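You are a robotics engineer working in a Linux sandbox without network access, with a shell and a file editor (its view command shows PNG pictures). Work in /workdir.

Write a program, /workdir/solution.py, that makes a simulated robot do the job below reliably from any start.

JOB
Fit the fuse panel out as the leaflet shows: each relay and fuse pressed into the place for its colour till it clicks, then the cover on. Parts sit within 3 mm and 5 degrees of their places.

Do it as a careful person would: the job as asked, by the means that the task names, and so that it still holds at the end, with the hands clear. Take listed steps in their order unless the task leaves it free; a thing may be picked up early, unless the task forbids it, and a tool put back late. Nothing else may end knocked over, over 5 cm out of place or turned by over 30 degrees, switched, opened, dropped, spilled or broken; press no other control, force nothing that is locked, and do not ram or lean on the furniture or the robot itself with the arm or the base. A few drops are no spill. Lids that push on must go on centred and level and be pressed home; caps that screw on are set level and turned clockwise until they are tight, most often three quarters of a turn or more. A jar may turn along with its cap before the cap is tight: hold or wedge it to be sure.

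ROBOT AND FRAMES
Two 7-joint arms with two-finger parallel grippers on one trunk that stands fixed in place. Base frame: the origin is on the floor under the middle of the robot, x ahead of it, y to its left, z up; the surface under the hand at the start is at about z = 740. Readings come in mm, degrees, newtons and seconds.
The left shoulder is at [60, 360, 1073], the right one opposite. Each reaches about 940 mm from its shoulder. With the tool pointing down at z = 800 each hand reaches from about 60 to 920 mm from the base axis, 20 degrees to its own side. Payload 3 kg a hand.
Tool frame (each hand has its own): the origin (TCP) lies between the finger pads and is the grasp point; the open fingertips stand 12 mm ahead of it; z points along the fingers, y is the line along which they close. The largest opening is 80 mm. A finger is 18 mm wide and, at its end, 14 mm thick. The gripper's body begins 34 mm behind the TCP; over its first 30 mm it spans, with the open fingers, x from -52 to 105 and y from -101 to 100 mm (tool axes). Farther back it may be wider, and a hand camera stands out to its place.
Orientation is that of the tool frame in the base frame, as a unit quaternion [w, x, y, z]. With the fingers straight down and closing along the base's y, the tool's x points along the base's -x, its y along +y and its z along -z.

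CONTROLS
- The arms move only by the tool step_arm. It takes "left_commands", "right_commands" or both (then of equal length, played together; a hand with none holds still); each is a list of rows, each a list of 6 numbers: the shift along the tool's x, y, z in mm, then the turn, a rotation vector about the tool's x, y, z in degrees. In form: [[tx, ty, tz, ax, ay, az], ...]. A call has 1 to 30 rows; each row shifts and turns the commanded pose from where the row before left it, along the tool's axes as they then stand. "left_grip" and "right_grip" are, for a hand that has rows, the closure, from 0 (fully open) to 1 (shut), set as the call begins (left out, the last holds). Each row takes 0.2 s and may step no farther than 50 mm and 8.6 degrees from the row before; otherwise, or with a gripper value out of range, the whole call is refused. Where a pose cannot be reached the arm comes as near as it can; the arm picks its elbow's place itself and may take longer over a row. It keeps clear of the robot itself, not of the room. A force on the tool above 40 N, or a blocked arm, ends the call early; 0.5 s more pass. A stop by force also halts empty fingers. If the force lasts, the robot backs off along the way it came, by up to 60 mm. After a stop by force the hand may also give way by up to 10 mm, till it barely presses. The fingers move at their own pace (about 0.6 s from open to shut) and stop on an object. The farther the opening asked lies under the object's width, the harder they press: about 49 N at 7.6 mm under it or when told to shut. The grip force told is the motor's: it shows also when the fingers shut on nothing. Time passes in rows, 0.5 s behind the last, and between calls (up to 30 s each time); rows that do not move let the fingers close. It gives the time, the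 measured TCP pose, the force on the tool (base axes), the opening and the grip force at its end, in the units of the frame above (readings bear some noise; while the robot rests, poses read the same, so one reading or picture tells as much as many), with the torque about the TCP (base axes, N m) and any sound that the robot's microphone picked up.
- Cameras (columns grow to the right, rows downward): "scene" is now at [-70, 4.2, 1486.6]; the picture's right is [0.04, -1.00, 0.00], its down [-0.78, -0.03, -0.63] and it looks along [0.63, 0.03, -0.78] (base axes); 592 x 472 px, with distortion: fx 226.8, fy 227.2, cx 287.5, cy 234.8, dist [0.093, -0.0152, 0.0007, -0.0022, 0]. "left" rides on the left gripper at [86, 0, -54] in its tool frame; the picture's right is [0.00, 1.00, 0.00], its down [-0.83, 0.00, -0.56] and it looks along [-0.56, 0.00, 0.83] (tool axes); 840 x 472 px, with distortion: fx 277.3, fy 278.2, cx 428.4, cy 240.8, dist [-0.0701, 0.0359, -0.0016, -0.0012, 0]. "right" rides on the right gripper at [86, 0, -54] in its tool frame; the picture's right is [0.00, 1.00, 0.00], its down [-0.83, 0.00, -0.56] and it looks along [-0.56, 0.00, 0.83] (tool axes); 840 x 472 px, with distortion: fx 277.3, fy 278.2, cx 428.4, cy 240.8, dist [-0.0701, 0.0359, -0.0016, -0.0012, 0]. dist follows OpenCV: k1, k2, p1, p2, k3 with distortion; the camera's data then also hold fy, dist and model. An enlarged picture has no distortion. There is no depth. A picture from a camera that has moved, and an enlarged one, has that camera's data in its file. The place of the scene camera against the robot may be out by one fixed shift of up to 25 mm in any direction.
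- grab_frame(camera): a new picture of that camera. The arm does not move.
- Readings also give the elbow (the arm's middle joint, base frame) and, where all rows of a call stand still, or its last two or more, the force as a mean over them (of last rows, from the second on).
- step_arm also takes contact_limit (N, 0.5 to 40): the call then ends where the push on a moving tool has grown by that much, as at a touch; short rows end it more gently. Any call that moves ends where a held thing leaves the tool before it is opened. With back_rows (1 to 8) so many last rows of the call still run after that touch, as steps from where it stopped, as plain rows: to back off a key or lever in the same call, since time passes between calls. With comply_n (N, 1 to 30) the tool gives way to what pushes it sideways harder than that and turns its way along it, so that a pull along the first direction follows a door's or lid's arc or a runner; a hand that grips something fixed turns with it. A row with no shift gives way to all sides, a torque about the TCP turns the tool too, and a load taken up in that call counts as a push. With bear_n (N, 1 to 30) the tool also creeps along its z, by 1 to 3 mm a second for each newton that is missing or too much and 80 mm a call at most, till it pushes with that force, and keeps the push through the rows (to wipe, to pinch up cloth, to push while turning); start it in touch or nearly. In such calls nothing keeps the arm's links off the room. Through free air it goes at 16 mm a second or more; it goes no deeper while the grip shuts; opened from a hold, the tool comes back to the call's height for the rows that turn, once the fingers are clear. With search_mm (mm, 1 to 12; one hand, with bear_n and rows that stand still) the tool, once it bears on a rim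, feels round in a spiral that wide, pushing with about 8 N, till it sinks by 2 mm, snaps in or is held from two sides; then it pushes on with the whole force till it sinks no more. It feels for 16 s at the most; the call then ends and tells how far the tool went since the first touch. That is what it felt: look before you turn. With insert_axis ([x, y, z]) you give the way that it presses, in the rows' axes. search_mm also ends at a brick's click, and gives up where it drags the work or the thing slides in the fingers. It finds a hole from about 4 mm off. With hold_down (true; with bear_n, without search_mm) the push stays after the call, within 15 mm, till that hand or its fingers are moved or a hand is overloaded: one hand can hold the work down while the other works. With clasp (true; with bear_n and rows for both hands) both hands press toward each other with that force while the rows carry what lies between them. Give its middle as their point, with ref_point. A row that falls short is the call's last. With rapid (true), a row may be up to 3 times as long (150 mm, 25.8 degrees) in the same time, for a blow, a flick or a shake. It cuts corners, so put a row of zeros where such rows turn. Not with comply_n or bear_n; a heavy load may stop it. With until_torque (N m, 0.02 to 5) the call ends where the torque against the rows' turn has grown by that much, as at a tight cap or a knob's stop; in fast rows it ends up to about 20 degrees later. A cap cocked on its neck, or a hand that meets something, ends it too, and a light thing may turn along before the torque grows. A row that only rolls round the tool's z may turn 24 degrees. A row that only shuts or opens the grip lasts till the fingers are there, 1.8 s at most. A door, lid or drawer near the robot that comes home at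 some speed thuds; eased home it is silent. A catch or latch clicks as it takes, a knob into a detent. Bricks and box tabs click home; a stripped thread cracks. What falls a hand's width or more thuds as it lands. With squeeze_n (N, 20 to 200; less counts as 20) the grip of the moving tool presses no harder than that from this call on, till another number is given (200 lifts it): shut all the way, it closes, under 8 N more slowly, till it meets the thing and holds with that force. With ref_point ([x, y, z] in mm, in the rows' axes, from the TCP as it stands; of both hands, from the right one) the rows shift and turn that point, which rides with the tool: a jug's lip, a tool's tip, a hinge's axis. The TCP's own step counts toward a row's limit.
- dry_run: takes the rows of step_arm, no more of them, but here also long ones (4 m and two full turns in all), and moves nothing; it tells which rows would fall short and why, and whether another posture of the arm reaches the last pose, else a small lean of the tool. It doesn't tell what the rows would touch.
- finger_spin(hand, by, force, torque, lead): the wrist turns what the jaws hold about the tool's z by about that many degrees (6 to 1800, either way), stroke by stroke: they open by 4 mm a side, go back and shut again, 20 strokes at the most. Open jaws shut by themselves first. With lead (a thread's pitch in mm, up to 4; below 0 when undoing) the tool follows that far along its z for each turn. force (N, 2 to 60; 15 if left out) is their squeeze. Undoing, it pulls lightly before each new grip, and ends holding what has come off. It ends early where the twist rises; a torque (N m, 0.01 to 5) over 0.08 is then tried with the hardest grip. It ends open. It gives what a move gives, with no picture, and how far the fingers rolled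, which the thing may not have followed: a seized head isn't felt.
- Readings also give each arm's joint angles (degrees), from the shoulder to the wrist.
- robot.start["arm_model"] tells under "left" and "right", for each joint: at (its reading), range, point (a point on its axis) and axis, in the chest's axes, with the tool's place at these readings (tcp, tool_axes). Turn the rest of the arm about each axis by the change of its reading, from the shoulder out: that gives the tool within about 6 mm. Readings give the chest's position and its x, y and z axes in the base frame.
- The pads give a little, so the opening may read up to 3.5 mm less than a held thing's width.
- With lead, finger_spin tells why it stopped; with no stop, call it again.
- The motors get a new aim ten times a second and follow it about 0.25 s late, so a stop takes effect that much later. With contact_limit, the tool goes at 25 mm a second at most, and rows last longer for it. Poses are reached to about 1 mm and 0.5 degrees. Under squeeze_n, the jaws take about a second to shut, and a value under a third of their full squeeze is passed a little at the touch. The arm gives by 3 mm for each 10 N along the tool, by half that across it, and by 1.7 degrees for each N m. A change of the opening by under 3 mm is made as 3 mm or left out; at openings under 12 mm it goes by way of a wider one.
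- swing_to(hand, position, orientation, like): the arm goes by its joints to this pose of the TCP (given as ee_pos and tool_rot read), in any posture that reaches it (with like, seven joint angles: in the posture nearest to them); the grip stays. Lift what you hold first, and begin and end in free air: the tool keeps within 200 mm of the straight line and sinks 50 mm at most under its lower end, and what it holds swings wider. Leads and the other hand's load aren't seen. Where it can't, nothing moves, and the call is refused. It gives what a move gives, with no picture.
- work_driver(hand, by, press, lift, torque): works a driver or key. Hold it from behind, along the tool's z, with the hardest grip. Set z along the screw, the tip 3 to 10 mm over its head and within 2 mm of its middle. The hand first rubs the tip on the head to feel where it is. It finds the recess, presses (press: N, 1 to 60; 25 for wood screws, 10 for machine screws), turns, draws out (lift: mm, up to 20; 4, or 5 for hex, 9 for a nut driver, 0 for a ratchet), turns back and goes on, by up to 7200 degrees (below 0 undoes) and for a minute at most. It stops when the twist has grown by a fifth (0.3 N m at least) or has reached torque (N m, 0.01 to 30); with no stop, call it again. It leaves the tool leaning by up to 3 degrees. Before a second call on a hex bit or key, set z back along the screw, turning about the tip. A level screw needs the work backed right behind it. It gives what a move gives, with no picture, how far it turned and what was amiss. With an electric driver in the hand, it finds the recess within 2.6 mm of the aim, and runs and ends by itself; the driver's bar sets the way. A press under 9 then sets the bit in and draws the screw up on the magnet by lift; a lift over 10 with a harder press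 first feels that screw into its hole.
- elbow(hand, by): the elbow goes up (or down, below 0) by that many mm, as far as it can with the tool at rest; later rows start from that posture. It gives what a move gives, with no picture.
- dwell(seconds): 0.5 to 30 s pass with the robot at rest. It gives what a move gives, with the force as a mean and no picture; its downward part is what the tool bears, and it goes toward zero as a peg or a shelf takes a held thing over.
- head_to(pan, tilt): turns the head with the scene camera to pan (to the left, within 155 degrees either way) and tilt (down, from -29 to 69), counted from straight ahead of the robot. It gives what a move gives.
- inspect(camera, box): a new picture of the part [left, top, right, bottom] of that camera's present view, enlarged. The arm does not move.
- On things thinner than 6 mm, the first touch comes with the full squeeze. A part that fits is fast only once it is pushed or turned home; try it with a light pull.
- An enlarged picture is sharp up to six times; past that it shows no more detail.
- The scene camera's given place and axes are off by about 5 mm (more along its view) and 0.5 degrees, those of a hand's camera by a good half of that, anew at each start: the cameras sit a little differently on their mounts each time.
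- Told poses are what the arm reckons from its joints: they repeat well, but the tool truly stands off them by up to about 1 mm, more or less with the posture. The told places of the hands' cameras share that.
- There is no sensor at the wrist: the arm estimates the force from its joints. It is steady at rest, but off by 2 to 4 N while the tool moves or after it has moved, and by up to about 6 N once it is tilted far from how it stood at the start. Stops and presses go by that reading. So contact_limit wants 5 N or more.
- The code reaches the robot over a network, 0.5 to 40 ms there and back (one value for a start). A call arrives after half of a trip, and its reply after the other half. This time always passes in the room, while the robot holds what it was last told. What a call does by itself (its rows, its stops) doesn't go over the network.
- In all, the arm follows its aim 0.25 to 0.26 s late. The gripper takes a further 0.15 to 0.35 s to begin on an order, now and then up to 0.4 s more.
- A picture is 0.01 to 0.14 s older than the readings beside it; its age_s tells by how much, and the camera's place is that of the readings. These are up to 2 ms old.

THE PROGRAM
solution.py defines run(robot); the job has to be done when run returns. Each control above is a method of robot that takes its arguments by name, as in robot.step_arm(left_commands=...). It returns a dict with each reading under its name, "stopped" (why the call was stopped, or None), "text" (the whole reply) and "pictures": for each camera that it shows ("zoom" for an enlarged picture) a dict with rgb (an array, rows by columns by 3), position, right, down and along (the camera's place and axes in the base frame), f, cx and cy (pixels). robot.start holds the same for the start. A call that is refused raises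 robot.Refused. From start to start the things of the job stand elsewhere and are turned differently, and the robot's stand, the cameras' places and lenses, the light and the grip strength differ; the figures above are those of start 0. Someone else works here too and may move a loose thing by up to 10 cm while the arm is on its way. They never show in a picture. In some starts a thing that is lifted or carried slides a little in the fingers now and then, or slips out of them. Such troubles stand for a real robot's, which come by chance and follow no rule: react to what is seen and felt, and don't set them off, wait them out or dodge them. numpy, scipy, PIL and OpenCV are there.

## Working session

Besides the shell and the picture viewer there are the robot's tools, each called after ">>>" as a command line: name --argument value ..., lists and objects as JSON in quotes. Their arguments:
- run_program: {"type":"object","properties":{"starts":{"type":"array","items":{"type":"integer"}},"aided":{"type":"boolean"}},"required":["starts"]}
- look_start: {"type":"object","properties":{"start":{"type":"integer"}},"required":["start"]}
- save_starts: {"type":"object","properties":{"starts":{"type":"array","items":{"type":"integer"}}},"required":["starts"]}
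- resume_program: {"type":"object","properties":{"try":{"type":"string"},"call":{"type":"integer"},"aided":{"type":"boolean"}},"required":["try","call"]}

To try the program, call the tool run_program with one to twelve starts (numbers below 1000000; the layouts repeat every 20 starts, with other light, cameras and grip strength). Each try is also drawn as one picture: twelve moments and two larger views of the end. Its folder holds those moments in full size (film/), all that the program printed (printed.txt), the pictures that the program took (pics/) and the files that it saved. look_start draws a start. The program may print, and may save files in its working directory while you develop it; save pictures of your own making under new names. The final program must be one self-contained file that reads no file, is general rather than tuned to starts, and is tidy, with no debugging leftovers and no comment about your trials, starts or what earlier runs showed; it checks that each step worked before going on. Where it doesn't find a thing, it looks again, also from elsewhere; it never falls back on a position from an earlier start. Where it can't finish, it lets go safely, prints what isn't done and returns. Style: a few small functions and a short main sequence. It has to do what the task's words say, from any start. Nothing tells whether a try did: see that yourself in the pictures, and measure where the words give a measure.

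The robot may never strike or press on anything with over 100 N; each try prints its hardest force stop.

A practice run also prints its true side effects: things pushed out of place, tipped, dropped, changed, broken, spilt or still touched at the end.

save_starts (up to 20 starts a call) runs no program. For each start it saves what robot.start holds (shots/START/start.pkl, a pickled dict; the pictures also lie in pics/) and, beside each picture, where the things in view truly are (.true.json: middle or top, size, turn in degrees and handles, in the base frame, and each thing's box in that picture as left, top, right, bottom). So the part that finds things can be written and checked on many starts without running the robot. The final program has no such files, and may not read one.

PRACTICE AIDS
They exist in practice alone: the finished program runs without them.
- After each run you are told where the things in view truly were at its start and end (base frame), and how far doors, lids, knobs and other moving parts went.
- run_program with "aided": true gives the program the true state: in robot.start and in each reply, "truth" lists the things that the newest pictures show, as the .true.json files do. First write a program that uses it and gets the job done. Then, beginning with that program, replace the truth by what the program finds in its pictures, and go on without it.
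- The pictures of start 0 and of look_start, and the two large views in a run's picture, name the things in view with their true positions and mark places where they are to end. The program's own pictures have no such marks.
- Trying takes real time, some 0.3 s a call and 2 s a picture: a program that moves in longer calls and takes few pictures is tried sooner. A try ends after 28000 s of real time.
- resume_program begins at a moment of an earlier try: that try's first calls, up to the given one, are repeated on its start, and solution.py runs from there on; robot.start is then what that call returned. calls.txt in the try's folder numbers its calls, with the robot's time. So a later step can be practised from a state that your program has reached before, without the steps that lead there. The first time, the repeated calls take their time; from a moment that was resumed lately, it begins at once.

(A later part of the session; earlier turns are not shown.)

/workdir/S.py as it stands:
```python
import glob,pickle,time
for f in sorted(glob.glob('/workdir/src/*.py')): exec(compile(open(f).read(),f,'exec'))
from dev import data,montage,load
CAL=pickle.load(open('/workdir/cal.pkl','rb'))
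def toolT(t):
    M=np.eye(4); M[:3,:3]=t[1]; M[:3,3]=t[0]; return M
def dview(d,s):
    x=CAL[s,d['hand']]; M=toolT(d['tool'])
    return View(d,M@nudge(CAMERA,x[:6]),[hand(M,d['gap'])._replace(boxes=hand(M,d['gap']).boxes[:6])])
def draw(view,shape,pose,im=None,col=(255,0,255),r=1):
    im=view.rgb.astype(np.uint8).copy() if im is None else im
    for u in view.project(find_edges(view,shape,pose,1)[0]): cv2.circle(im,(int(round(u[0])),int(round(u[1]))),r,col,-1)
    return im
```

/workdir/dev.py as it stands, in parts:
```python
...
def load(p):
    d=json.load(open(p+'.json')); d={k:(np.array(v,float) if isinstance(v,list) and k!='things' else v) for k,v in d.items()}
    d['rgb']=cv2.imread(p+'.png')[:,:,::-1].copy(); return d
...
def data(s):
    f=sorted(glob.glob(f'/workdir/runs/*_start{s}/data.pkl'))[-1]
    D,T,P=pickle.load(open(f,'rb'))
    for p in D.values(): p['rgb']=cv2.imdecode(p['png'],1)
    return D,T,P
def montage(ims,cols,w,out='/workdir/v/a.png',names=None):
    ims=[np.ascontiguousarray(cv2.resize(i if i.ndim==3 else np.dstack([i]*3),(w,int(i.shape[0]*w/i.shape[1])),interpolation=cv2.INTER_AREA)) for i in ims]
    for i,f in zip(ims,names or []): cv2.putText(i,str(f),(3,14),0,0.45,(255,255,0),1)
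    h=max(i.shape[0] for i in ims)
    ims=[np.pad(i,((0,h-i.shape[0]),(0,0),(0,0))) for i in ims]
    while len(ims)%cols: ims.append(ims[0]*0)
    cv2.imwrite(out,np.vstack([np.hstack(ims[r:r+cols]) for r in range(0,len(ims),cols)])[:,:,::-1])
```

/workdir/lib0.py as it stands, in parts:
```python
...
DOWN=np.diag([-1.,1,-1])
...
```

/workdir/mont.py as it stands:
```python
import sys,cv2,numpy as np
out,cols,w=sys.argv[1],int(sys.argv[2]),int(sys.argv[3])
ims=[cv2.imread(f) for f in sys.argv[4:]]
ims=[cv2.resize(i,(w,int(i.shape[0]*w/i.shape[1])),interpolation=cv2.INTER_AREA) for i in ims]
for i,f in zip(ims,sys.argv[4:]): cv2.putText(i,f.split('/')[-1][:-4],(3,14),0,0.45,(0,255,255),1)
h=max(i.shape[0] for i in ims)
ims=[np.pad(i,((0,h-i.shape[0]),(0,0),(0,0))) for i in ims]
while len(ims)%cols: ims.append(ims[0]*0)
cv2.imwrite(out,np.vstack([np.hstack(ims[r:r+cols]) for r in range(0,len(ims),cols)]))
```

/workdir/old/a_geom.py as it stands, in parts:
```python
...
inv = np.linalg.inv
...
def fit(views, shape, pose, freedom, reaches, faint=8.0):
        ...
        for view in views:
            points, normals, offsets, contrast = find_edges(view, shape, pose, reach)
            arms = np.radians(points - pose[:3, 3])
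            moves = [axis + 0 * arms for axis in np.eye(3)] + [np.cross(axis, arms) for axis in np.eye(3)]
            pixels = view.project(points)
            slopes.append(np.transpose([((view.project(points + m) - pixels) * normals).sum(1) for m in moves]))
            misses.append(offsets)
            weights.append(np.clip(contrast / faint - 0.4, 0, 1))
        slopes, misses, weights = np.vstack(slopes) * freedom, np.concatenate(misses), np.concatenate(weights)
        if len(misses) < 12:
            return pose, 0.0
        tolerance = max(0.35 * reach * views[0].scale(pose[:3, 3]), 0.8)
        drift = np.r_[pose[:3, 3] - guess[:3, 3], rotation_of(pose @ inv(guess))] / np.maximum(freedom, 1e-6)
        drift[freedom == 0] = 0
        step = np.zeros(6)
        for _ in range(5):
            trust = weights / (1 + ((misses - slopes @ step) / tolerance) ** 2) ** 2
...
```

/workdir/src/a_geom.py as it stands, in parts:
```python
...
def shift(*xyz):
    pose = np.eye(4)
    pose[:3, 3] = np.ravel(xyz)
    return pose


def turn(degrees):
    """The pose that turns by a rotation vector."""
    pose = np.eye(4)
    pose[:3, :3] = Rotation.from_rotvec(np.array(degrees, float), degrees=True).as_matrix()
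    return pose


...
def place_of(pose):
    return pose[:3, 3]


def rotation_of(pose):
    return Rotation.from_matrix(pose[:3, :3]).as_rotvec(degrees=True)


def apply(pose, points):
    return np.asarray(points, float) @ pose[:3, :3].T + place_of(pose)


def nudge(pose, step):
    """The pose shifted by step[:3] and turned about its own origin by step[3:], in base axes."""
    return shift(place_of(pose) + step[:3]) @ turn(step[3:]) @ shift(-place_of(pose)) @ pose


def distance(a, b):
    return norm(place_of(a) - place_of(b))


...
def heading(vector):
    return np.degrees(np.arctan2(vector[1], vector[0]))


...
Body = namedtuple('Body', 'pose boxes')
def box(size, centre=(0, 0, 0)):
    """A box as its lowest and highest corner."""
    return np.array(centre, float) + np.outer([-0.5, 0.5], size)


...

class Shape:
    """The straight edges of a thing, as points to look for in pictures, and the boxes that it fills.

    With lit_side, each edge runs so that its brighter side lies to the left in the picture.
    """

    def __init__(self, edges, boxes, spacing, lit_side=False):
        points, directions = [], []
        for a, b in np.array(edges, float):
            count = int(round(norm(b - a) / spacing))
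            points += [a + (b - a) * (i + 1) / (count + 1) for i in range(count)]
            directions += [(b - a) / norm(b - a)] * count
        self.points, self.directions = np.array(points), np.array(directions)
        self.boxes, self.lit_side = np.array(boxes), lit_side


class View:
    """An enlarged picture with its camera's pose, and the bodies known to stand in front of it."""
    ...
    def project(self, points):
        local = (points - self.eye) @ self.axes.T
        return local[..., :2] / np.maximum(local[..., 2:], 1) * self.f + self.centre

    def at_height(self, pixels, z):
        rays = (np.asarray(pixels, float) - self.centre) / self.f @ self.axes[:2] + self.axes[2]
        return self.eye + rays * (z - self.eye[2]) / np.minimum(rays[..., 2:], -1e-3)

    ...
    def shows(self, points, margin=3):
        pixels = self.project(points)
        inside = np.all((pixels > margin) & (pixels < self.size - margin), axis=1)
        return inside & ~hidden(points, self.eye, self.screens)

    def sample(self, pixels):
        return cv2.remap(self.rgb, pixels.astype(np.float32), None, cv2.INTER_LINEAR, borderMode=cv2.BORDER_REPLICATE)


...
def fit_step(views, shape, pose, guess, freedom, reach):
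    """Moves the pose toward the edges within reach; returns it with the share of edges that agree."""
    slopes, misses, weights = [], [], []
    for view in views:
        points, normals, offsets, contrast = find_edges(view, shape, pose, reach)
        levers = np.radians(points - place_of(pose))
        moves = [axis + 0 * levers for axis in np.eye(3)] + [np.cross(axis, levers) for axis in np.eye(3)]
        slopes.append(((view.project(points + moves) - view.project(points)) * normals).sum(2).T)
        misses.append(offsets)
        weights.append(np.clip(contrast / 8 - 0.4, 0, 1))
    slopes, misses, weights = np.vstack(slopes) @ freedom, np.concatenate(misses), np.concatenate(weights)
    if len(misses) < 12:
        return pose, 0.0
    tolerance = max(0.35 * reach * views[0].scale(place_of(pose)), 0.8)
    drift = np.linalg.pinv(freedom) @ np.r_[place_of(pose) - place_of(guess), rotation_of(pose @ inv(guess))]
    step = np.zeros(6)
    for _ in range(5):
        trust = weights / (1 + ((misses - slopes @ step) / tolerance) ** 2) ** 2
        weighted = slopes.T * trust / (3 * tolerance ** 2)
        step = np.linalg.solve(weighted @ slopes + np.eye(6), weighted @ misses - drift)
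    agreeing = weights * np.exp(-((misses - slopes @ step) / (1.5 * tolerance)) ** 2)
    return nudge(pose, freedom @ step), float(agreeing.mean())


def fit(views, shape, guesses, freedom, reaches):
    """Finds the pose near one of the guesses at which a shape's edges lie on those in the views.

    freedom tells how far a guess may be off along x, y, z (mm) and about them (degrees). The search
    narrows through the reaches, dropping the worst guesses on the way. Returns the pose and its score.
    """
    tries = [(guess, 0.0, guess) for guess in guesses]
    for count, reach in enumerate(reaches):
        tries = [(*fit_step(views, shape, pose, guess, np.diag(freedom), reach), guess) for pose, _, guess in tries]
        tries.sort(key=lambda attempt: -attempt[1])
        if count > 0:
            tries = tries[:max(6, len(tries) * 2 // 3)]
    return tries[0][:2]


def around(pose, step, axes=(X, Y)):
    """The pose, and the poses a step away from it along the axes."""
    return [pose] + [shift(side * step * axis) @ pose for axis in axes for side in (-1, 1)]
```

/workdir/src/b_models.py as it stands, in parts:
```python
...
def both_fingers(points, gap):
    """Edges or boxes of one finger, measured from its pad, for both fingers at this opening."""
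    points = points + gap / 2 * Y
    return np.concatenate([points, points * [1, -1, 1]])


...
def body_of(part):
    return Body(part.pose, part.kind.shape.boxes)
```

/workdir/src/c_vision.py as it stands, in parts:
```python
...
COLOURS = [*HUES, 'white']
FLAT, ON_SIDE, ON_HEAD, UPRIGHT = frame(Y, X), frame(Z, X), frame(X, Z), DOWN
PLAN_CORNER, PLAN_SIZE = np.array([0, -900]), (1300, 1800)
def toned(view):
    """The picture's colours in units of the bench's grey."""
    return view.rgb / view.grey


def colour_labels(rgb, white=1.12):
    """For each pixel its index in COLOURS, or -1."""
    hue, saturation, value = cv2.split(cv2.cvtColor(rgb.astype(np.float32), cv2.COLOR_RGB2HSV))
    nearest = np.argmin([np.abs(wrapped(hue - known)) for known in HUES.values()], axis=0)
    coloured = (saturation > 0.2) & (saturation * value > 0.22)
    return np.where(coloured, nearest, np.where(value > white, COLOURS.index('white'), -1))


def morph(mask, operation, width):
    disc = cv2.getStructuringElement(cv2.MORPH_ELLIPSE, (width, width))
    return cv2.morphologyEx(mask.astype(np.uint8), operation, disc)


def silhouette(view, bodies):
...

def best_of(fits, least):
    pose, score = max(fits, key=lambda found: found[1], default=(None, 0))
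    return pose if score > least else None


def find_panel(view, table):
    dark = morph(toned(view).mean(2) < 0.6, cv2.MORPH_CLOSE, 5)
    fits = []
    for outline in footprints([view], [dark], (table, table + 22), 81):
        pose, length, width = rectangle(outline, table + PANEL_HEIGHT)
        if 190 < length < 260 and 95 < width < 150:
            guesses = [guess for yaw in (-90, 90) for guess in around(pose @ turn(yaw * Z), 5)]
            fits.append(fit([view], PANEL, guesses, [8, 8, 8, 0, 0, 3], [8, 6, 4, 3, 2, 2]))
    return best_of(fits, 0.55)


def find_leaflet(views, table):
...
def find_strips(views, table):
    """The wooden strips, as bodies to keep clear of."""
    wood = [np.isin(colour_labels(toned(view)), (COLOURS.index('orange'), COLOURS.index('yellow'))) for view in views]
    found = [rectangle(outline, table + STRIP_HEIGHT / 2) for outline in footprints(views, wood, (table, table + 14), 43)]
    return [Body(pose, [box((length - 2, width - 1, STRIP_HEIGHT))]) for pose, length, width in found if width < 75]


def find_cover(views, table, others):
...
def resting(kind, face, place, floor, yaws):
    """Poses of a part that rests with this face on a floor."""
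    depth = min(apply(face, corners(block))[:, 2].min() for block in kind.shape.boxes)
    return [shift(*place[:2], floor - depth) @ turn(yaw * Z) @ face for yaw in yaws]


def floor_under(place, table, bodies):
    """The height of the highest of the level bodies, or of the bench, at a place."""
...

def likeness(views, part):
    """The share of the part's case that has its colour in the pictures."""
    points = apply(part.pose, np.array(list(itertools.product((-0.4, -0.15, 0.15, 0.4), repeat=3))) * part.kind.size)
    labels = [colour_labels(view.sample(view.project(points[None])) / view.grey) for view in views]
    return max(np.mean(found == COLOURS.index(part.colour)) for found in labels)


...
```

View /workdir/v/a.png

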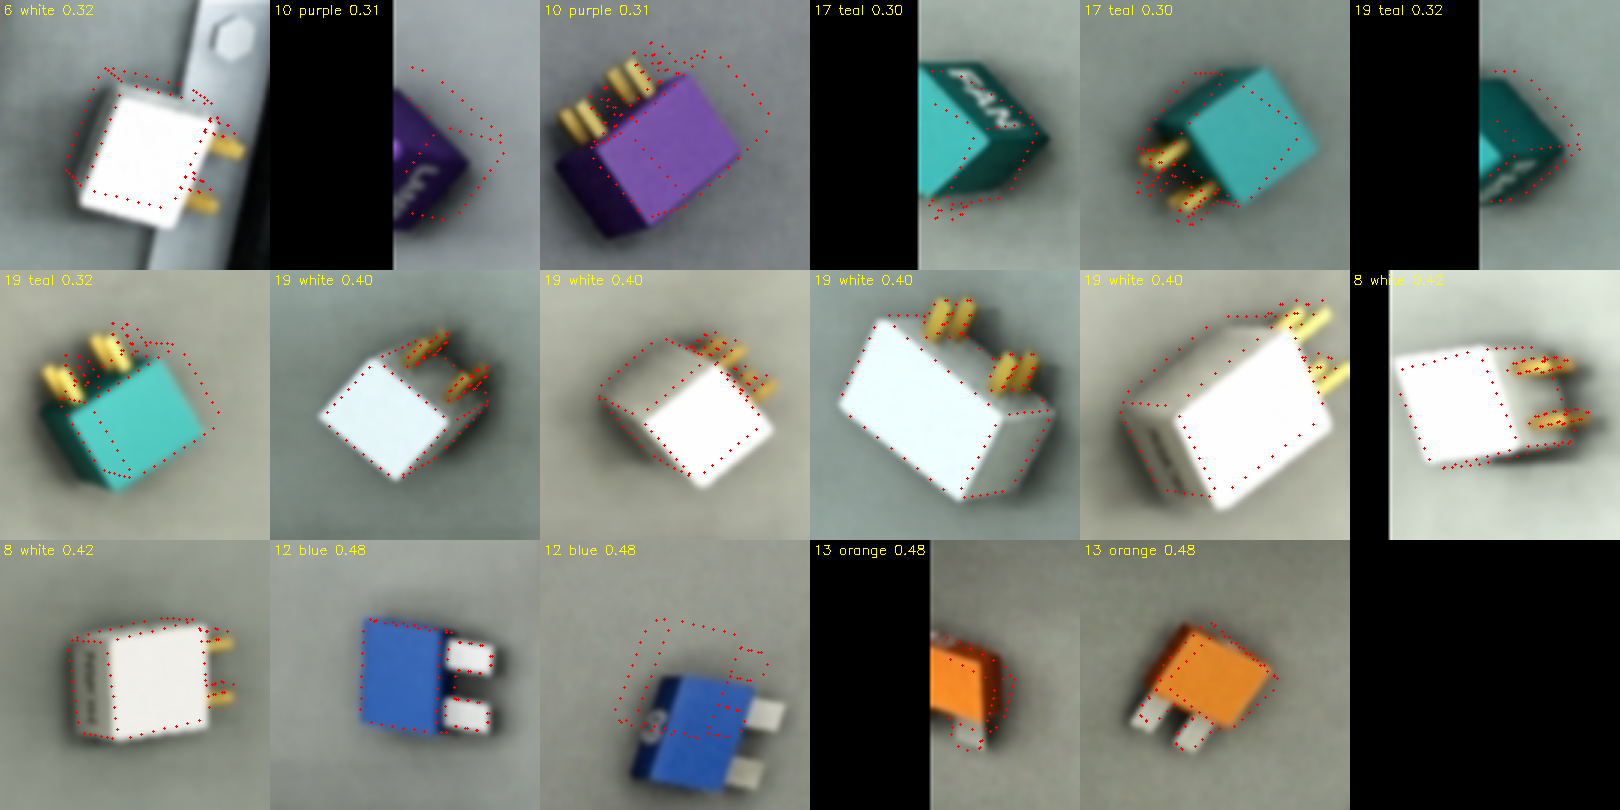

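```bash
cd /workdir && python - <<'EOF'
s=open('/workdir/src/c_vision.py').read()
s=s[:s.index('def likeness')]+'''def likeness(view, part):
    """The share of the part's upper face that has its colour in the picture."""
    points = apply(part.pose, np.array(list(itertools.product((-0.42, -0.15, 0.15, 0.42), repeat=3))) * part.kind.size)
    upper = points[np.argsort(-points[:, 2])[:16]]
    return np.mean(colour_labels(view.sample(view.project(upper[None])) / view.grey) == COLOURS.index(part.colour))


def patches(mask, scale):
    """The middle pixels of those patches in a mask that are about as large as a part."""
    depth = cv2.distanceTransform(morph(mask, cv2.MORPH_CLOSE, 3), cv2.DIST_L2, 5)
    depth = cv2.GaussianBlur(depth, (0, 0), 2 * scale)
    while depth.max() > 3 * scale:
        _, deepest, _, pixel = cv2.minMaxLoc(depth)
        cv2.circle(depth, pixel, int(deepest + 12 * scale), 0, cv2.FILLED)
        if deepest < 20 * scale:
            yield pixel


def sightings(view, kinds, table, furniture):
    """For each patch with the colour of a part: the colour, the patch's place and the floor there.

    A white patch counts only beside brass pins, and an orange one only off the furniture.
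    """
    scale = view.f / (view.eye[2] - table)
    labels = np.where(silhouette(view, view.screens), -1, colour_labels(toned(view)))
    brass = np.isin(labels, WARM) & ~morph(morph(np.isin(labels, WARM), cv2.MORPH_OPEN, int(12 * scale)),
                                            cv2.MORPH_DILATE, int(6 * scale)).astype(bool)
    from_brass = cv2.distanceTransform(1 - morph(brass, cv2.MORPH_OPEN, 2), cv2.DIST_L2, 5) / scale
    for colour, kind in kinds.items():
        mask = labels == COLOURS.index(colour)
        for pixel in patches(mask & ~silhouette(view, furniture) if colour == 'orange' else mask, scale):
            if colour != 'white' or from_brass[pixel[::-1]] < 30:
                places = [view.at_height(pixel, z) for z in np.arange(table + 80, table, -2)]
                place = next(at for at in places if at[2] < floor_under(at, table, furniture) + 0.8 * kind.size[1])
                yield colour, place, floor_under(place, table, furniture)


def rough_part(view, colour, kind, place, floor):
    """Fits a part to a patch of its colour, lying flat or else on any face. Returns it with its score."""
    found = []
    for faces in ([FLAT], [ON_SIDE, ON_HEAD, UPRIGHT]):
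        guesses = [pose for face in faces for pose in resting(kind, face, place, floor, range(0, 360, 20))]
        pose, score = fit([view], kind.rough, guesses, [6, 6, 1.5, 4, 4, 15], [8, 6, 4, 3, 2, 2])
        found.append((Part(colour, kind, pose), score * likeness(view, Part(colour, kind, pose))))
        if found[-1][1] > 0.55:
            break
    return max(found, key=lambda entry: entry[1])


def find_parts(views, kinds, table, furniture, bench):
    """The loose parts between the bench's two corners, the clearest first."""
    found = []
    for view in views:
        for colour, place, floor in sightings(view, kinds, table, furniture):
            known = any(score > 0.6 and norm(place_of(part.pose) - place) < 14 for part, score in found)
            if not known and all(bench[0] < place[:2]) and all(place[:2] < bench[1]) and view.shows(place[None], 20)[0]:
                found.append(rough_part(view, colour, kinds[colour], place, floor))
    parts = []
    for part, score in sorted(found, key=lambda entry: -entry[1]):
        if score > 0.28 and all(distance(part.pose, other.pose) > 19 for other in parts):
            parts.append(part)
    return parts


def polished(view, kind, pose, freedom):
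    """The closest fit of a part's whole shape, tried from all round a pose that is nearly right."""
    guesses = around(pose, 1.2, (X, Y, Z))
    return fit([view], kind.shape, guesses, freedom, [2, 1.2, 0.8, 0.5, 0.5])


def sharpened(view, part):
    """The part as a close view shows it, however it lies, or None if it is not there."""
    kind, middle = part.kind, shift(place_of(part.pose))
    spun = [nudge(part.pose, np.r_[0, 0, 0, 0, 0, yaw]) for yaw in (0, 90, 180, 270)]
    leans = [turn(18 * np.array([np.cos(way), np.sin(way), 0])) for way in np.arange(6) * np.pi / 3]
    searches = [([guess for pose in spun for guess in around(pose, 3)], [4, 4, 1, 2, 2, 8]),
                ([shift(3 * Z) @ middle @ lean @ inv(middle) @ guess for lean in leans for pose in spun
                  for guess in around(pose, 4)], [5, 5, 5, 12, 12, 12]),
                ([middle @ turn(yaw * Z) @ lean @ face for face in (FLAT, ON_SIDE, ON_HEAD, UPRIGHT)
                  for yaw in range(0, 360, 20) for lean in leans], [6, 6, 6, 15, 15, 15])]
    fits = []
    for guesses, freedom in searches:
        pose, _ = fit([view], kind.rough, guesses, freedom, [7, 5, 4, 3, 2, 2, 1.5])
        pose, score = polished(view, kind, pose, np.maximum(freedom, 3))
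        fits.append((pose, score * likeness(view, part._replace(pose=pose))))
        if fits[-1][1] > 0.62:
            break
    pose = best_of(fits, 0.4)
    return None if pose is None else part._replace(pose=pose if pose[2, 1] > 0 else pose @ turn(180 * Z))


def calibrated_camera(picture, gap):
    """The camera's pose in the tool frame, from a picture of the fingers; None if they are unclear."""
    fingers = Shape(both_fingers(FINGER_EDGES, gap), [box((0.1, 0.1, 0.1), -100 * Z)], 1)
    guesses = [shift(step) for step in itertools.product((-4, 0, 4), repeat=3)]
    pose, score = fit([View(picture, CAMERA)], fingers, guesses, [5, 5, 5, 0.3, 0.3, 0.3], [5, 3, 2, 1, 0.6, 0.4])
    return inv(pose) @ CAMERA if score > 0.7 else None
'''
s=s.replace("FLAT, ON_SIDE,","WARM = [COLOURS.index('orange'), COLOURS.index('yellow')]\nFLAT, ON_SIDE,",1).replace("(COLOURS.index('orange'), COLOURS.index('yellow'))) for","WARM) for")
open('/workdir/src/c_vision.py','w').write(s)
EOF
cat > t_parts.py <<'EOF'
from S import *
import sys
code=dict(w='white',p='purple',t='teal',g='green',r='red',y='yellow',b='blue',o='orange')
slots=[Slot(code[c],k,so) for c,(k,so) in zip('wpptgrybyog',[(k,so) for k in (RELAY,FUSE) for so in k.sockets])]
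kinds={s.colour:s.kind for s in slots}
def world(s):
    D,T,P=data(s); V=[dview(D[k],s) for k in ('left_near','right_near','left_far','right_far')]
    panel=Body(shift(P+[2,0,0]),PANEL.boxes); L=Body(find_leaflet(V,740),LEAFLET.boxes); st=find_strips(V,740)
    C=Body(find_cover(V,740,st+[L,panel]),COVER.boxes)
    return D,T,P,V,panel,L,st,C
if __name__=='__main__':
  for s in map(int,sys.argv[1:]):
    D,T,P,V,panel,L,st,C=world(s); t0=time.time()
    for v in V: v.screens.append(L)
    parts=find_parts(V,kinds,740,[panel]+st,P[:2]+BENCH); t1=time.time()
    tp=[t for t in T if t['size'][0]<30]; out=[]
    for i,p in enumerate(parts):
        c=apply(p.pose,[0,0,(p.kind.tip-p.kind.size[2]/2)/2]); t=min(tp,key=lambda t:norm(c-t['centre'])); e=norm(c-t['centre'])
        if e>3.5 or p.pose[2,1]<.9 or not t['name'].startswith(p.colour): out.append((i,p.colour,round(e,1),round(p.pose[2,1],2),(place_of(p.pose)-P).round().tolist()))
    print(s,len(parts),'%.1fs'%(t1-t0),out)
    if 'odd0' in D:
        v=dview(D['odd0'],s); i=min(range(len(parts)),key=lambda i:norm(v.project(place_of(parts[i].pose))-v.size/2))
        import S; b=S.best_of; S.best_of=lambda f,l:(print('   odd',[round(x[1],2) for x in f]),b(f,l))[1]
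        q=sharpened(v,parts[i]); S.best_of=b; print('   %.1fs'%(time.time()-t1),parts[i].colour,q and (place_of(q.pose).round(1),q.pose[2,:3].round(2)))
        if q: parts[i]=q; cv2.imwrite(f'/tmp/odd{s}.png',draw(v,q.kind.shape,q.pose,r=2)[:,140:700,::-1])
    pickle.dump(([(p.colour,p.kind.name,p.pose) for p in parts],tuple(panel),tuple(L),[tuple(b) for b in st],tuple(C)),open(f'/tmp/world{s}.pkl','wb'))
EOF
export OMP_NUM_THREADS=1; (python t_parts.py 0 1 2 3 4 5 6 7 8 9 > /tmp/a.txt 2>&1 & python t_parts.py 10 11 12 13 14 15 16 17 18 19 > /tmp/b.txt 2>&1; wait); cat /tmp/a.txt /tmp/b.txt| sed 's/np.float64//g; s/array//g; s/[(),]//g'; python mont.py v/a.png 4 450 /tmp/odd*.png
```

```text
0 11 1.6s []
1 11 0.8s []
2 11 1.1s []
3 11 1.2s [10 'green' 3.8 1.0 [-34.0 138.0 -31.0]]
   odd [0.57 0.62 0.62]
   2.1s green [591.4 139.3 747.1] [ 0.2   0.98 -0.01]
4 11 1.3s []
5 11 1.0s []
   odd [0.53 0.68]
   0.6s green [644.5 141.7 748.7] [-0.26  0.97  0.01]
6 11 1.3s [10 'white' 7.4 1.0 [-13.0 -143.0 -25.0]]
   odd [0.58 0.76]
   0.7s white [ 663.3 -142.6  754.8] [0.04 0.99 0.16]
7 12 1.0s [11 'yellow' 45.7 1.0 [-22.0 99.0 4.0]]
   odd [0.74]
   0.1s yellow [616.5  78.8 748.7] [-0.02  1.    0.  ]
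8 14 2.5s [6 'yellow' 1.0 1.0 [-187.0 142.0 -31.0] 11 'yellow' 118.3 0.09 [-78.0 173.0 6.0] 12 'yellow' 61.7 0.04 [-69.0 292.0 -6.0] 13 'yellow' 45.5 0.04 [-68.0 320.0 -6.0]]
9 11 1.2s [10 'white' 4.2 0.04 [58.0 -128.0 -22.0]]
   odd [0.33 0.5 0.65]
   2.4s white [681.9 -78.4 756.5] [-0.02  0.17 -0.98]
10 10 1.9s []
11 11 0.8s []
   odd [0.74]
   0.1s purple [ 543.2 -197.4  753.6] [0.   0.98 0.19]
12 12 1.1s [0 'red' 6.9 1.0 [131.0 262.0 -31.0] 1 'yellow' 12.1 1.0 [-158.0 150.0 -31.0] 2 'green' 12.1 1.0 [92.0 139.0 -31.0] 3 'yellow' 10.2 1.0 [-59.0 413.0 -31.0] 5 'green' 7.9 1.0 [130.0 419.0 -32.0] 6 'orange' 7.6 1.0 [-154.0 223.0 -31.0] 11 'orange' 63.2 -0.0 [-2.0 413.0 -13.0]]
13 11 0.8s []
   odd [0.76]
   0.1s yellow [639.2  77.7 747.5] [-0.01  1.    0.02]
14 11 1.0s []
15 11 0.8s []
16 11 1.0s []
17 11 1.1s [9 'yellow' 3.6 1.0 [147.0 -11.0 -31.0]]
18 11 1.5s []
19 11 1.2s []
```

View /workdir/v/a.png

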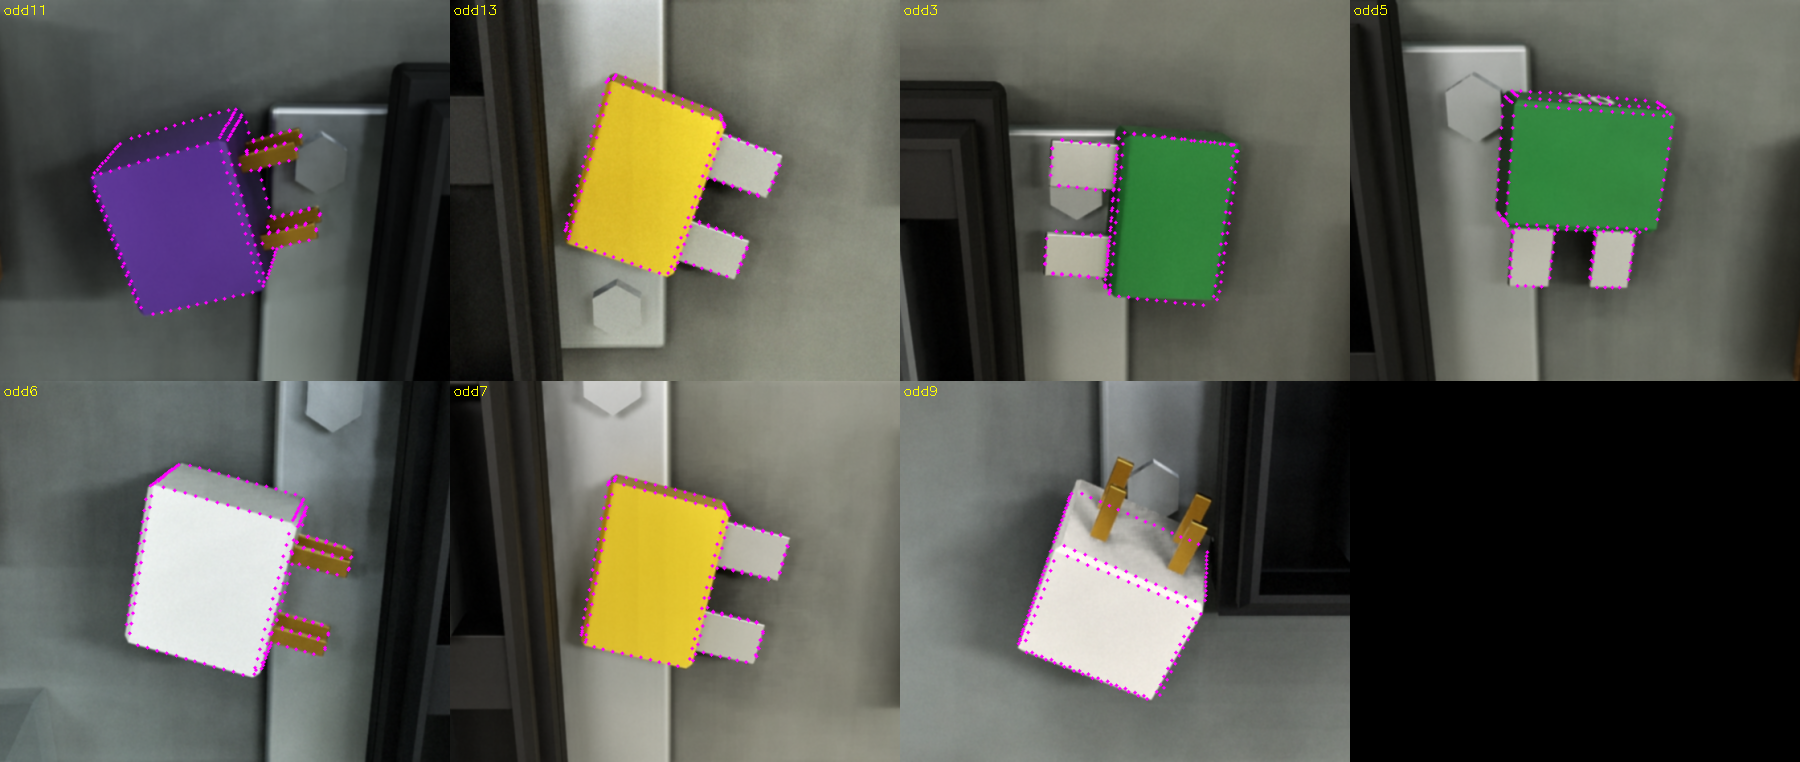

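```bash
cd /workdir && python - <<'EOF'
s=open('/workdir/src/a_geom.py').read()
s=s.replace("""returns it with the share of edges that agree.\"\"\"""","""returns it with how well each edge point agrees.\"\"\"""")
s=s.replace("        return pose, 0.0\n","        return pose, np.zeros(1)\n")
s=s.replace("""    agreeing = weights * np.exp(-((misses - slopes @ step) / (1.5 * tolerance)) ** 2)
    return nudge(pose, freedom @ step), float(agreeing.mean())
""","""    return nudge(pose, step * freedom), weights * np.exp(-((misses - slopes @ step) / (1.5 * tolerance)) ** 2)
""")
s=s.replace("np.vstack(slopes) @ freedom,","np.vstack(slopes) * freedom,")
s=s.replace("    drift = np.linalg.pinv(freedom) @ np.r_[place_of(pose) - place_of(guess), rotation_of(pose @ inv(guess))]\n","    drift = np.r_[place_of(pose) - place_of(guess), rotation_of(pose @ inv(guess))] / freedom\n")
a=s.index('def fit(views'); b=s.index('def around')
s=s[:a]+'''def fit(views, shape, guesses, freedom, reaches):
    """Finds the pose near one of the guesses at which a shape's edges lie on those in the views.

    freedom tells how far a guess may be off along x, y, z (mm) and about them (degrees). The search
    narrows through the reaches, dropping the worst guesses on the way.
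    """
    tries, freedom = [(guess, None, guess) for guess in guesses], np.maximum(freedom, 1e-3)
    for count, reach in enumerate(reaches):
        tries = [(*fit_step(views, shape, pose, guess, freedom, reach), guess) for pose, _, guess in tries]
        tries.sort(key=lambda attempt: -attempt[1].mean() * attempt[1].sum())
        if count > 0:
            tries = tries[:max(6, len(tries) * 2 // 3)]
    pose, agreement, _ = tries[0]
    return Fit(pose, agreement.mean(), agreement.mean() * agreement.sum())


def best_of(fits, least_score):
    """The pose with the most evidence among the fits that are good enough, or None."""
    good = [found for found in fits if found.score > least_score]
    return max(good, key=lambda found: found.evidence).pose if good else None


'''+s[b:]
s=s.replace("class Shape:","Fit = namedtuple('Fit', 'pose score evidence')\n\n\nclass Shape:")
open('/workdir/src/a_geom.py','w').write(s)

s=open('/workdir/src/c_vision.py').read()
a=s.index('def best_of'); b=s.index('def find_panel'); s=s[:a]+s[b:]
s=s[:s.index('def likeness')]+'''def by_colour(found, view, colour, kind):
    """A fit of a part, marked down where its upper face lacks the colour."""
    points = apply(found.pose, np.array(list(itertools.product((-0.42, -0.15, 0.15, 0.42), repeat=3))) * kind.size)
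    upper = points[np.argsort(-points[:, 2])[:16]]
    share = np.mean(colour_labels(view.sample(view.project(upper[None])) / view.grey) == COLOURS.index(colour))
    return Fit(found.pose, found.score * share, found.evidence * share)


def patches(mask, scale):
    """The middle pixels of those patches in a mask that are about as large as a part."""
    depth = cv2.distanceTransform(morph(mask, cv2.MORPH_CLOSE, 3), cv2.DIST_L2, 5)
    depth = cv2.GaussianBlur(depth, (0, 0), 2 * scale)
    while depth.max() > 3 * scale:
        _, deepest, _, pixel = cv2.minMaxLoc(depth)
        cv2.circle(depth, pixel, int(deepest + 12 * scale), 0, cv2.FILLED)
        if deepest < 20 * scale:
            yield pixel


def sightings(view, scene):
    """For each patch with the colour of a part: the colour, the kind and the patch's place.

    A white patch counts only beside brass pins, and an orange one only off the wooden strips.
    """
    scale = view.f / (view.eye[2] - scene.table)
    labels = np.where(silhouette(view, view.screens), -1, colour_labels(toned(view)))
    warm = np.isin(labels, WARM)
    brass = warm > morph(morph(warm, cv2.MORPH_OPEN, int(12 * scale)), cv2.MORPH_DILATE, int(6 * scale))
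    from_brass = cv2.distanceTransform(1 - morph(brass, cv2.MORPH_OPEN, 2), cv2.DIST_L2, 5) / scale
    for colour, kind in {slot.colour: slot.kind for slot in scene.slots}.items():
        mask = labels == COLOURS.index(colour)
        for pixel in patches(mask & ~silhouette(view, scene.strips) if colour == 'orange' else mask, scale):
            places = (view.at_height(pixel, z) for z in np.arange(scene.table + 80, scene.table, -2))
            place = next(at for at in places if at[2] < scene.floor_at(at) + 0.8 * kind.size[1])
            if scene.on_bench(place) and (colour != 'white' or from_brass[pixel[::-1]] < 30):
                yield colour, kind, place


def rough_fit(view, colour, kind, place, floor):
    """Fits a part to a patch of its colour, lying flat or else on any face."""
    fits = []
    for faces in ([FLAT], [ON_SIDE, ON_HEAD, UPRIGHT]):
        guesses = [pose for face in faces for pose in resting(kind, face, place, floor, range(0, 360, 20))]
        fits.append(by_colour(fit([view], kind.rough, guesses, [6, 6, 1.5, 4, 4, 15], [8, 6, 4, 3, 2, 2]),
                              view, colour, kind))
        if fits[-1].score > 0.55:
            break
    return max(fits, key=lambda found: found.evidence)


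def face_up(part):
    """A part is the same after half a turn about its pins: of both poses, the one with y upward."""
    return part if part.pose[2, 1] > 0 else part._replace(pose=part.pose @ turn(180 * Z))


def find_parts(views, scene):
    """The loose parts: for each colour the clearest finds, as many as there are slots left for them."""
    finds = []
    for view in views:
        for colour, kind, place in sightings(view, scene):
            known = any(score > 0.6 and norm(place_of(part.pose) - place) < 14 for part, score in finds)
            if not known and view.shows(place[None], 20)[0]:
                found = rough_fit(view, colour, kind, place, scene.floor_at(place))
                finds.append((face_up(Part(colour, kind, found.pose)), found.score))
    parts, wanted = [], [slot.colour for slot in scene.open_slots()]
    for part, score in sorted(finds, key=lambda find: -find[1]):
        if score > 0.25 and part.colour in wanted and all(distance(part.pose, other.pose) > 17 for other in parts):
            parts.append(part)
            wanted.remove(part.colour)
    return parts


def close_fit(views, kind, guesses, freedom):
    """Fits a part's plain outline first, then its whole shape with the chamfers."""
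    pose = fit(views, kind.rough, guesses, freedom, [7, 5, 4, 3, 2, 2, 1.5]).pose
    return fit(views, kind.shape, around(pose, 1.2, (X, Y, Z)), freedom, [2, 1.2, 0.8, 0.5, 0.5])


def fit_lying(view, part, floor):
    """The part's pose if a close view shows it lying flat about where it was seen, else None."""
    yaws = heading(part.pose[:, 2]) + np.arange(0, 360, 90)
    guesses = [guess for pose in resting(part.kind, FLAT, place_of(part.pose), floor, yaws) for guess in around(pose, 3)]
    found = close_fit([view], part.kind, guesses, [4, 4, 0.7, 0.7, 0.7, 8])
    return best_of([by_colour(found, view, part.colour, part.kind)], 0.6)


def fit_anyhow(views, part):
    """The part's pose, however it leans or stands, from close views; None if it is not there."""
    leans = [turn(16 * np.array([np.cos(way), np.sin(way), 0])) for way in np.arange(5) * 0.4 * np.pi]
    fits = []
    for face in (FLAT, ON_SIDE, ON_HEAD, UPRIGHT):
        guesses = [shift(place_of(part.pose) + 2 * Z) @ turn(yaw * Z) @ lean @ face
                   for yaw in range(0, 360, 20) for lean in leans]
        found = close_fit(views, part.kind, guesses, [6, 6, 6, 15, 15, 15])
        fits.append(by_colour(found, views[0], part.colour, part.kind))
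    return best_of(fits, 0.3)


def calibrated_camera(picture, gap):
    """The camera's pose in the tool frame, from a picture of the fingers; None if they are unclear."""
    fingers = Shape(both_fingers(FINGER_EDGES, gap), [box((1, 1, 1), -100 * Z)], 1)
    guesses = [shift(step) for step in itertools.product((-4, 0, 4), repeat=3)]
    found = fit([View(picture, CAMERA)], fingers, guesses, [5, 5, 5, 0.3, 0.3, 0.3], [5, 3, 2, 1, 0.6, 0.4])
    return inv(found.pose) @ CAMERA if found.score > 0.7 else None


class Scene:
    """What is known about the bench."""

    def __init__(self, panel):
        self.panel, self.table = panel, panel[2, 3] - PANEL_HEIGHT
        self.leaflet = self.cover = None
        self.slots, self.strips, self.loose, self.seated = [], [], [], {}

    def open_slots(self):
        return [slot for number, slot in enumerate(self.slots) if number not in self.seated]

    def seat(self, slot):
        """A slot's part as it sits when it is home."""
        middle = slot.socket + (slot.kind.size[2] / 2 - SOCKET_DEPTH) * Z
        return Part(slot.colour, slot.kind, self.panel @ shift(middle) @ DOWN)

    def on_bench(self, place):
        offset = (place - place_of(self.panel))[:2]
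        return all(BENCH[0] < offset) and all(offset < BENCH[1])

    def floor_at(self, place):
        """The height of the bench, or of what stands on it, at a place."""
        tops = [self.table]
        for pose, boxes in [Body(self.panel, PANEL.boxes), *self.strips]:
            local = apply(inv(pose), place)[:2]
            tops += [pose[2, 3] + high[2] for low, high in boxes if all(low[:2] < local) and all(local < high[:2])]
        return max(tops)

    def obstacles(self, but=None):
        """Everything that stands on the bench, but for one loose part or the cover."""
        bodies = [Body(self.panel, PANEL.boxes), *self.strips]
        bodies += [body_of(part) for part in [*self.loose, *self.seated.values()] if part is not but]
        return bodies + [Body(pose, shape.boxes) for pose, shape in ((self.leaflet, LEAFLET), (self.cover, COVER))
                         if pose is not None and pose is not but]
'''
open('/workdir/src/c_vision.py','w').write(s)
EOF
cat > t_parts.py <<'EOF'
from S import *
import sys
code=dict(w='white',p='purple',t='teal',g='green',r='red',y='yellow',b='blue',o='orange')
slots=[Slot(code[c],k,so) for c,(k,so) in zip('wpptgrybyog',[(k,so) for k in (RELAY,FUSE) for so in k.sockets])]
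def world(s):
    D,T,P=data(s); V=[dview(D[k],s) for k in ('left_near','right_near','left_far','right_far')]
    sc=Scene(shift(P+[2,0,0])); sc.slots=slots; sc.leaflet=find_leaflet(V,740); sc.strips=find_strips(V,740)
    sc.cover=find_cover(V,740,sc.obstacles())
    return D,T,P,V,sc
def cached(s):
    parts,panel,L,st,C=pickle.load(open(f'/tmp/world{s}.pkl','rb'))
    sc=Scene(panel); sc.slots=slots; sc.leaflet=L; sc.cover=C; sc.strips=[Body(*b) for b in st]; sc.loose=[Part(c,RELAY if k=='relay' else FUSE,p) for c,k,p in parts]
    return sc
if __name__=='__main__':
  for s in map(int,sys.argv[1:]):
    D,T,P,V,sc=world(s); t0=time.time()
    for v in V: v.screens.append(Body(sc.leaflet,LEAFLET.boxes))
    parts=find_parts(V,sc); t1=time.time()
    tp=[t for t in T if t['size'][0]<30]; out=[]
    for i,p in enumerate(parts):
        c=apply(p.pose,[0,0,(p.kind.tip-p.kind.size[2]/2)/2]); t=min(tp,key=lambda t:norm(c-t['centre'])); e=norm(c-t['centre'])
        if e>3.5 or p.pose[2,1]<.9 or not t['name'].startswith(p.colour): out.append((i,p.colour,round(e,1),round(p.pose[2,1],2),(place_of(p.pose)-P).round().tolist()))
    print(s,len(parts),'%.1fs'%(t1-t0),out if s!=12 else '')
    if len(parts)<11: print([(t['name'],t['centre']-P) for t in tp if min(norm(place_of(p.pose)-t['centre']) for p in parts)>15])
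    if 'odd0' in D:
        v=dview(D['odd0'],s); i=min(range(len(parts)),key=lambda i:norm(v.project(place_of(parts[i].pose))-v.size/2))
        import S; b=S.best_of; S.best_of=lambda f,l:(print('   odd',[(round(x[1],2),round(x[2])) for x in f]),b(f,l))[1]
        q=fit_lying(v,parts[i],sc.floor_at(place_of(parts[i].pose)))
        if q is None: q=fit_anyhow([v],parts[i])
        S.best_of=b; print('   %.1fs'%(time.time()-t1),parts[i].colour,(place_of(q).round(1),q[2,:3].round(2)))
        parts[i]=face_up(parts[i]._replace(pose=q))
    pickle.dump(([(p.colour,p.kind.name,p.pose) for p in parts],sc.panel,sc.leaflet,[tuple(b) for b in sc.strips],sc.cover),open(f'/tmp/world{s}.pkl','wb'))
EOF
export OMP_NUM_THREADS=1; (python t_parts.py 0 1 2 3 4 5 6 7 8 9 > /tmp/a.txt 2>&1 & python t_parts.py 10 11 12 13 14 15 16 17 18 19 > /tmp/b.txt 2>&1; wait); cat /tmp/a.txt /tmp/b.txt| sed 's/np.float64//g; s/array//g; s/[(),]//g'
```

```text
0 11 1.9s []
1 11 0.9s []
2 11 1.1s []
3 11 1.3s [10 'green' 3.8 1.0 [-34.0 138.0 -31.0]]
   odd [0.57 61]
   odd [0.76 106 0.29 15 0.26 16 0.46 25]
   1.5s green [590.8 139.1 746.8] [0.08 0.97 0.24]
4 11 1.4s []
5 11 1.1s []
   odd [0.44 33]
   odd [0.68 78 0.5 43 0.28 13 0.52 33]
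   1.7s green [644.5 141.7 748.8] [-0.26  0.97  0.01]
6 11 1.7s [10 'white' 7.4 1.0 [-13.0 -143.0 -25.0]]
   odd [0.43 36]
   odd [0.76 127 0.59 67 0.35 29 0.47 34]
   2.3s white [ 663.3 -142.6  754.8] [0.04 0.99 0.16]
7 11 1.4s []
   odd [0.74 91]
   0.1s yellow [616.4  78.8 748.7] [-0.01  1.    0.  ]
8 10 3.2s [6 'yellow' 1.0 1.0 [-187.0 142.0 -31.0]]
['yellow blade fuse' [-98.  61. -32.]]
9 11 1.8s [10 'white' 5.8 1.0 [58.0 -129.0 -25.0]]
   odd [0.41 38]
   odd [0.8 150 0.43 40 0.43 42 0.65 67]
   2.1s white [681.8 -78.3 754.9] [-0.    0.93  0.37]
10 10 2.2s []
['green blade fuse' [-176.   66.  -32.]]
11 11 0.9s []
   odd [0.4 35]
   odd [0.74 114 0.37 32 0.28 19 0.43 29]
   1.7s purple [ 543.1 -197.4  753.6] [0.   0.98 0.19]
12 11 1.2s 
13 11 0.9s []
   odd [0.76 106]
   0.1s yellow [639.2  77.7 747.6] [-0.01  1.    0.01]
14 11 1.2s []
15 11 0.9s []
16 11 1.4s []
17 11 1.4s [9 'yellow' 3.6 1.0 [147.0 -11.0 -31.0]]
18 11 2.0s []
19 11 1.7s []
```

```bash
cd /workdir && sed -i 's/return best_of(\[by_colour(found, view, part.colour, part.kind)\], 0.6)/return best_of([by_colour(found, view, part.colour, part.kind)], 0.66)/' src/c_vision.py && python - <<'EOF'
from t_parts import *
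ims=[]
for s,o in ((8,(-98,61,-32)),(10,(-176,66,-32))):
    D,T,P=data(s)
    for k in ('left_near','right_near'):
        v=dview(D[k],s); im=v.rgb.astype(np.uint8).copy(); cv2.circle(im,tuple(v.project(P+o).astype(int).tolist()),30,(255,0,255),1); ims.append(im)
    print([(t['name'],t['centre']) for t in T if t['size'][0]<10])
montage(ims,2,840)
EOF
```

```text
[('green blade fuse', [529.0, 437.0, 744.0]), ('red blade fuse', [714.0, 249.0, 744.0]), ('yellow blade fuse', [697.0, 349.0, 744.0]), ('blue blade fuse', [751.0, 164.0, 744.0]), ('yellow blade fuse', [527.0, 161.0, 744.0]), ('orange blade fuse', [433.0, 244.0, 744.0]), ('green blade fuse', [459.0, 445.0, 744.0])]
[('green blade fuse', [399.0, 116.0, 744.0]), ('red blade fuse', [704.0, 166.0, 744.0]), ('yellow blade fuse', [389.0, 249.0, 744.0]), ('blue blade fuse', [713.0, 329.0, 744.0]), ('yellow blade fuse', [554.0, 217.0, 744.0]), ('orange blade fuse', [411.0, 384.0, 744.0]), ('green blade fuse', [634.0, 228.0, 744.0])]
```

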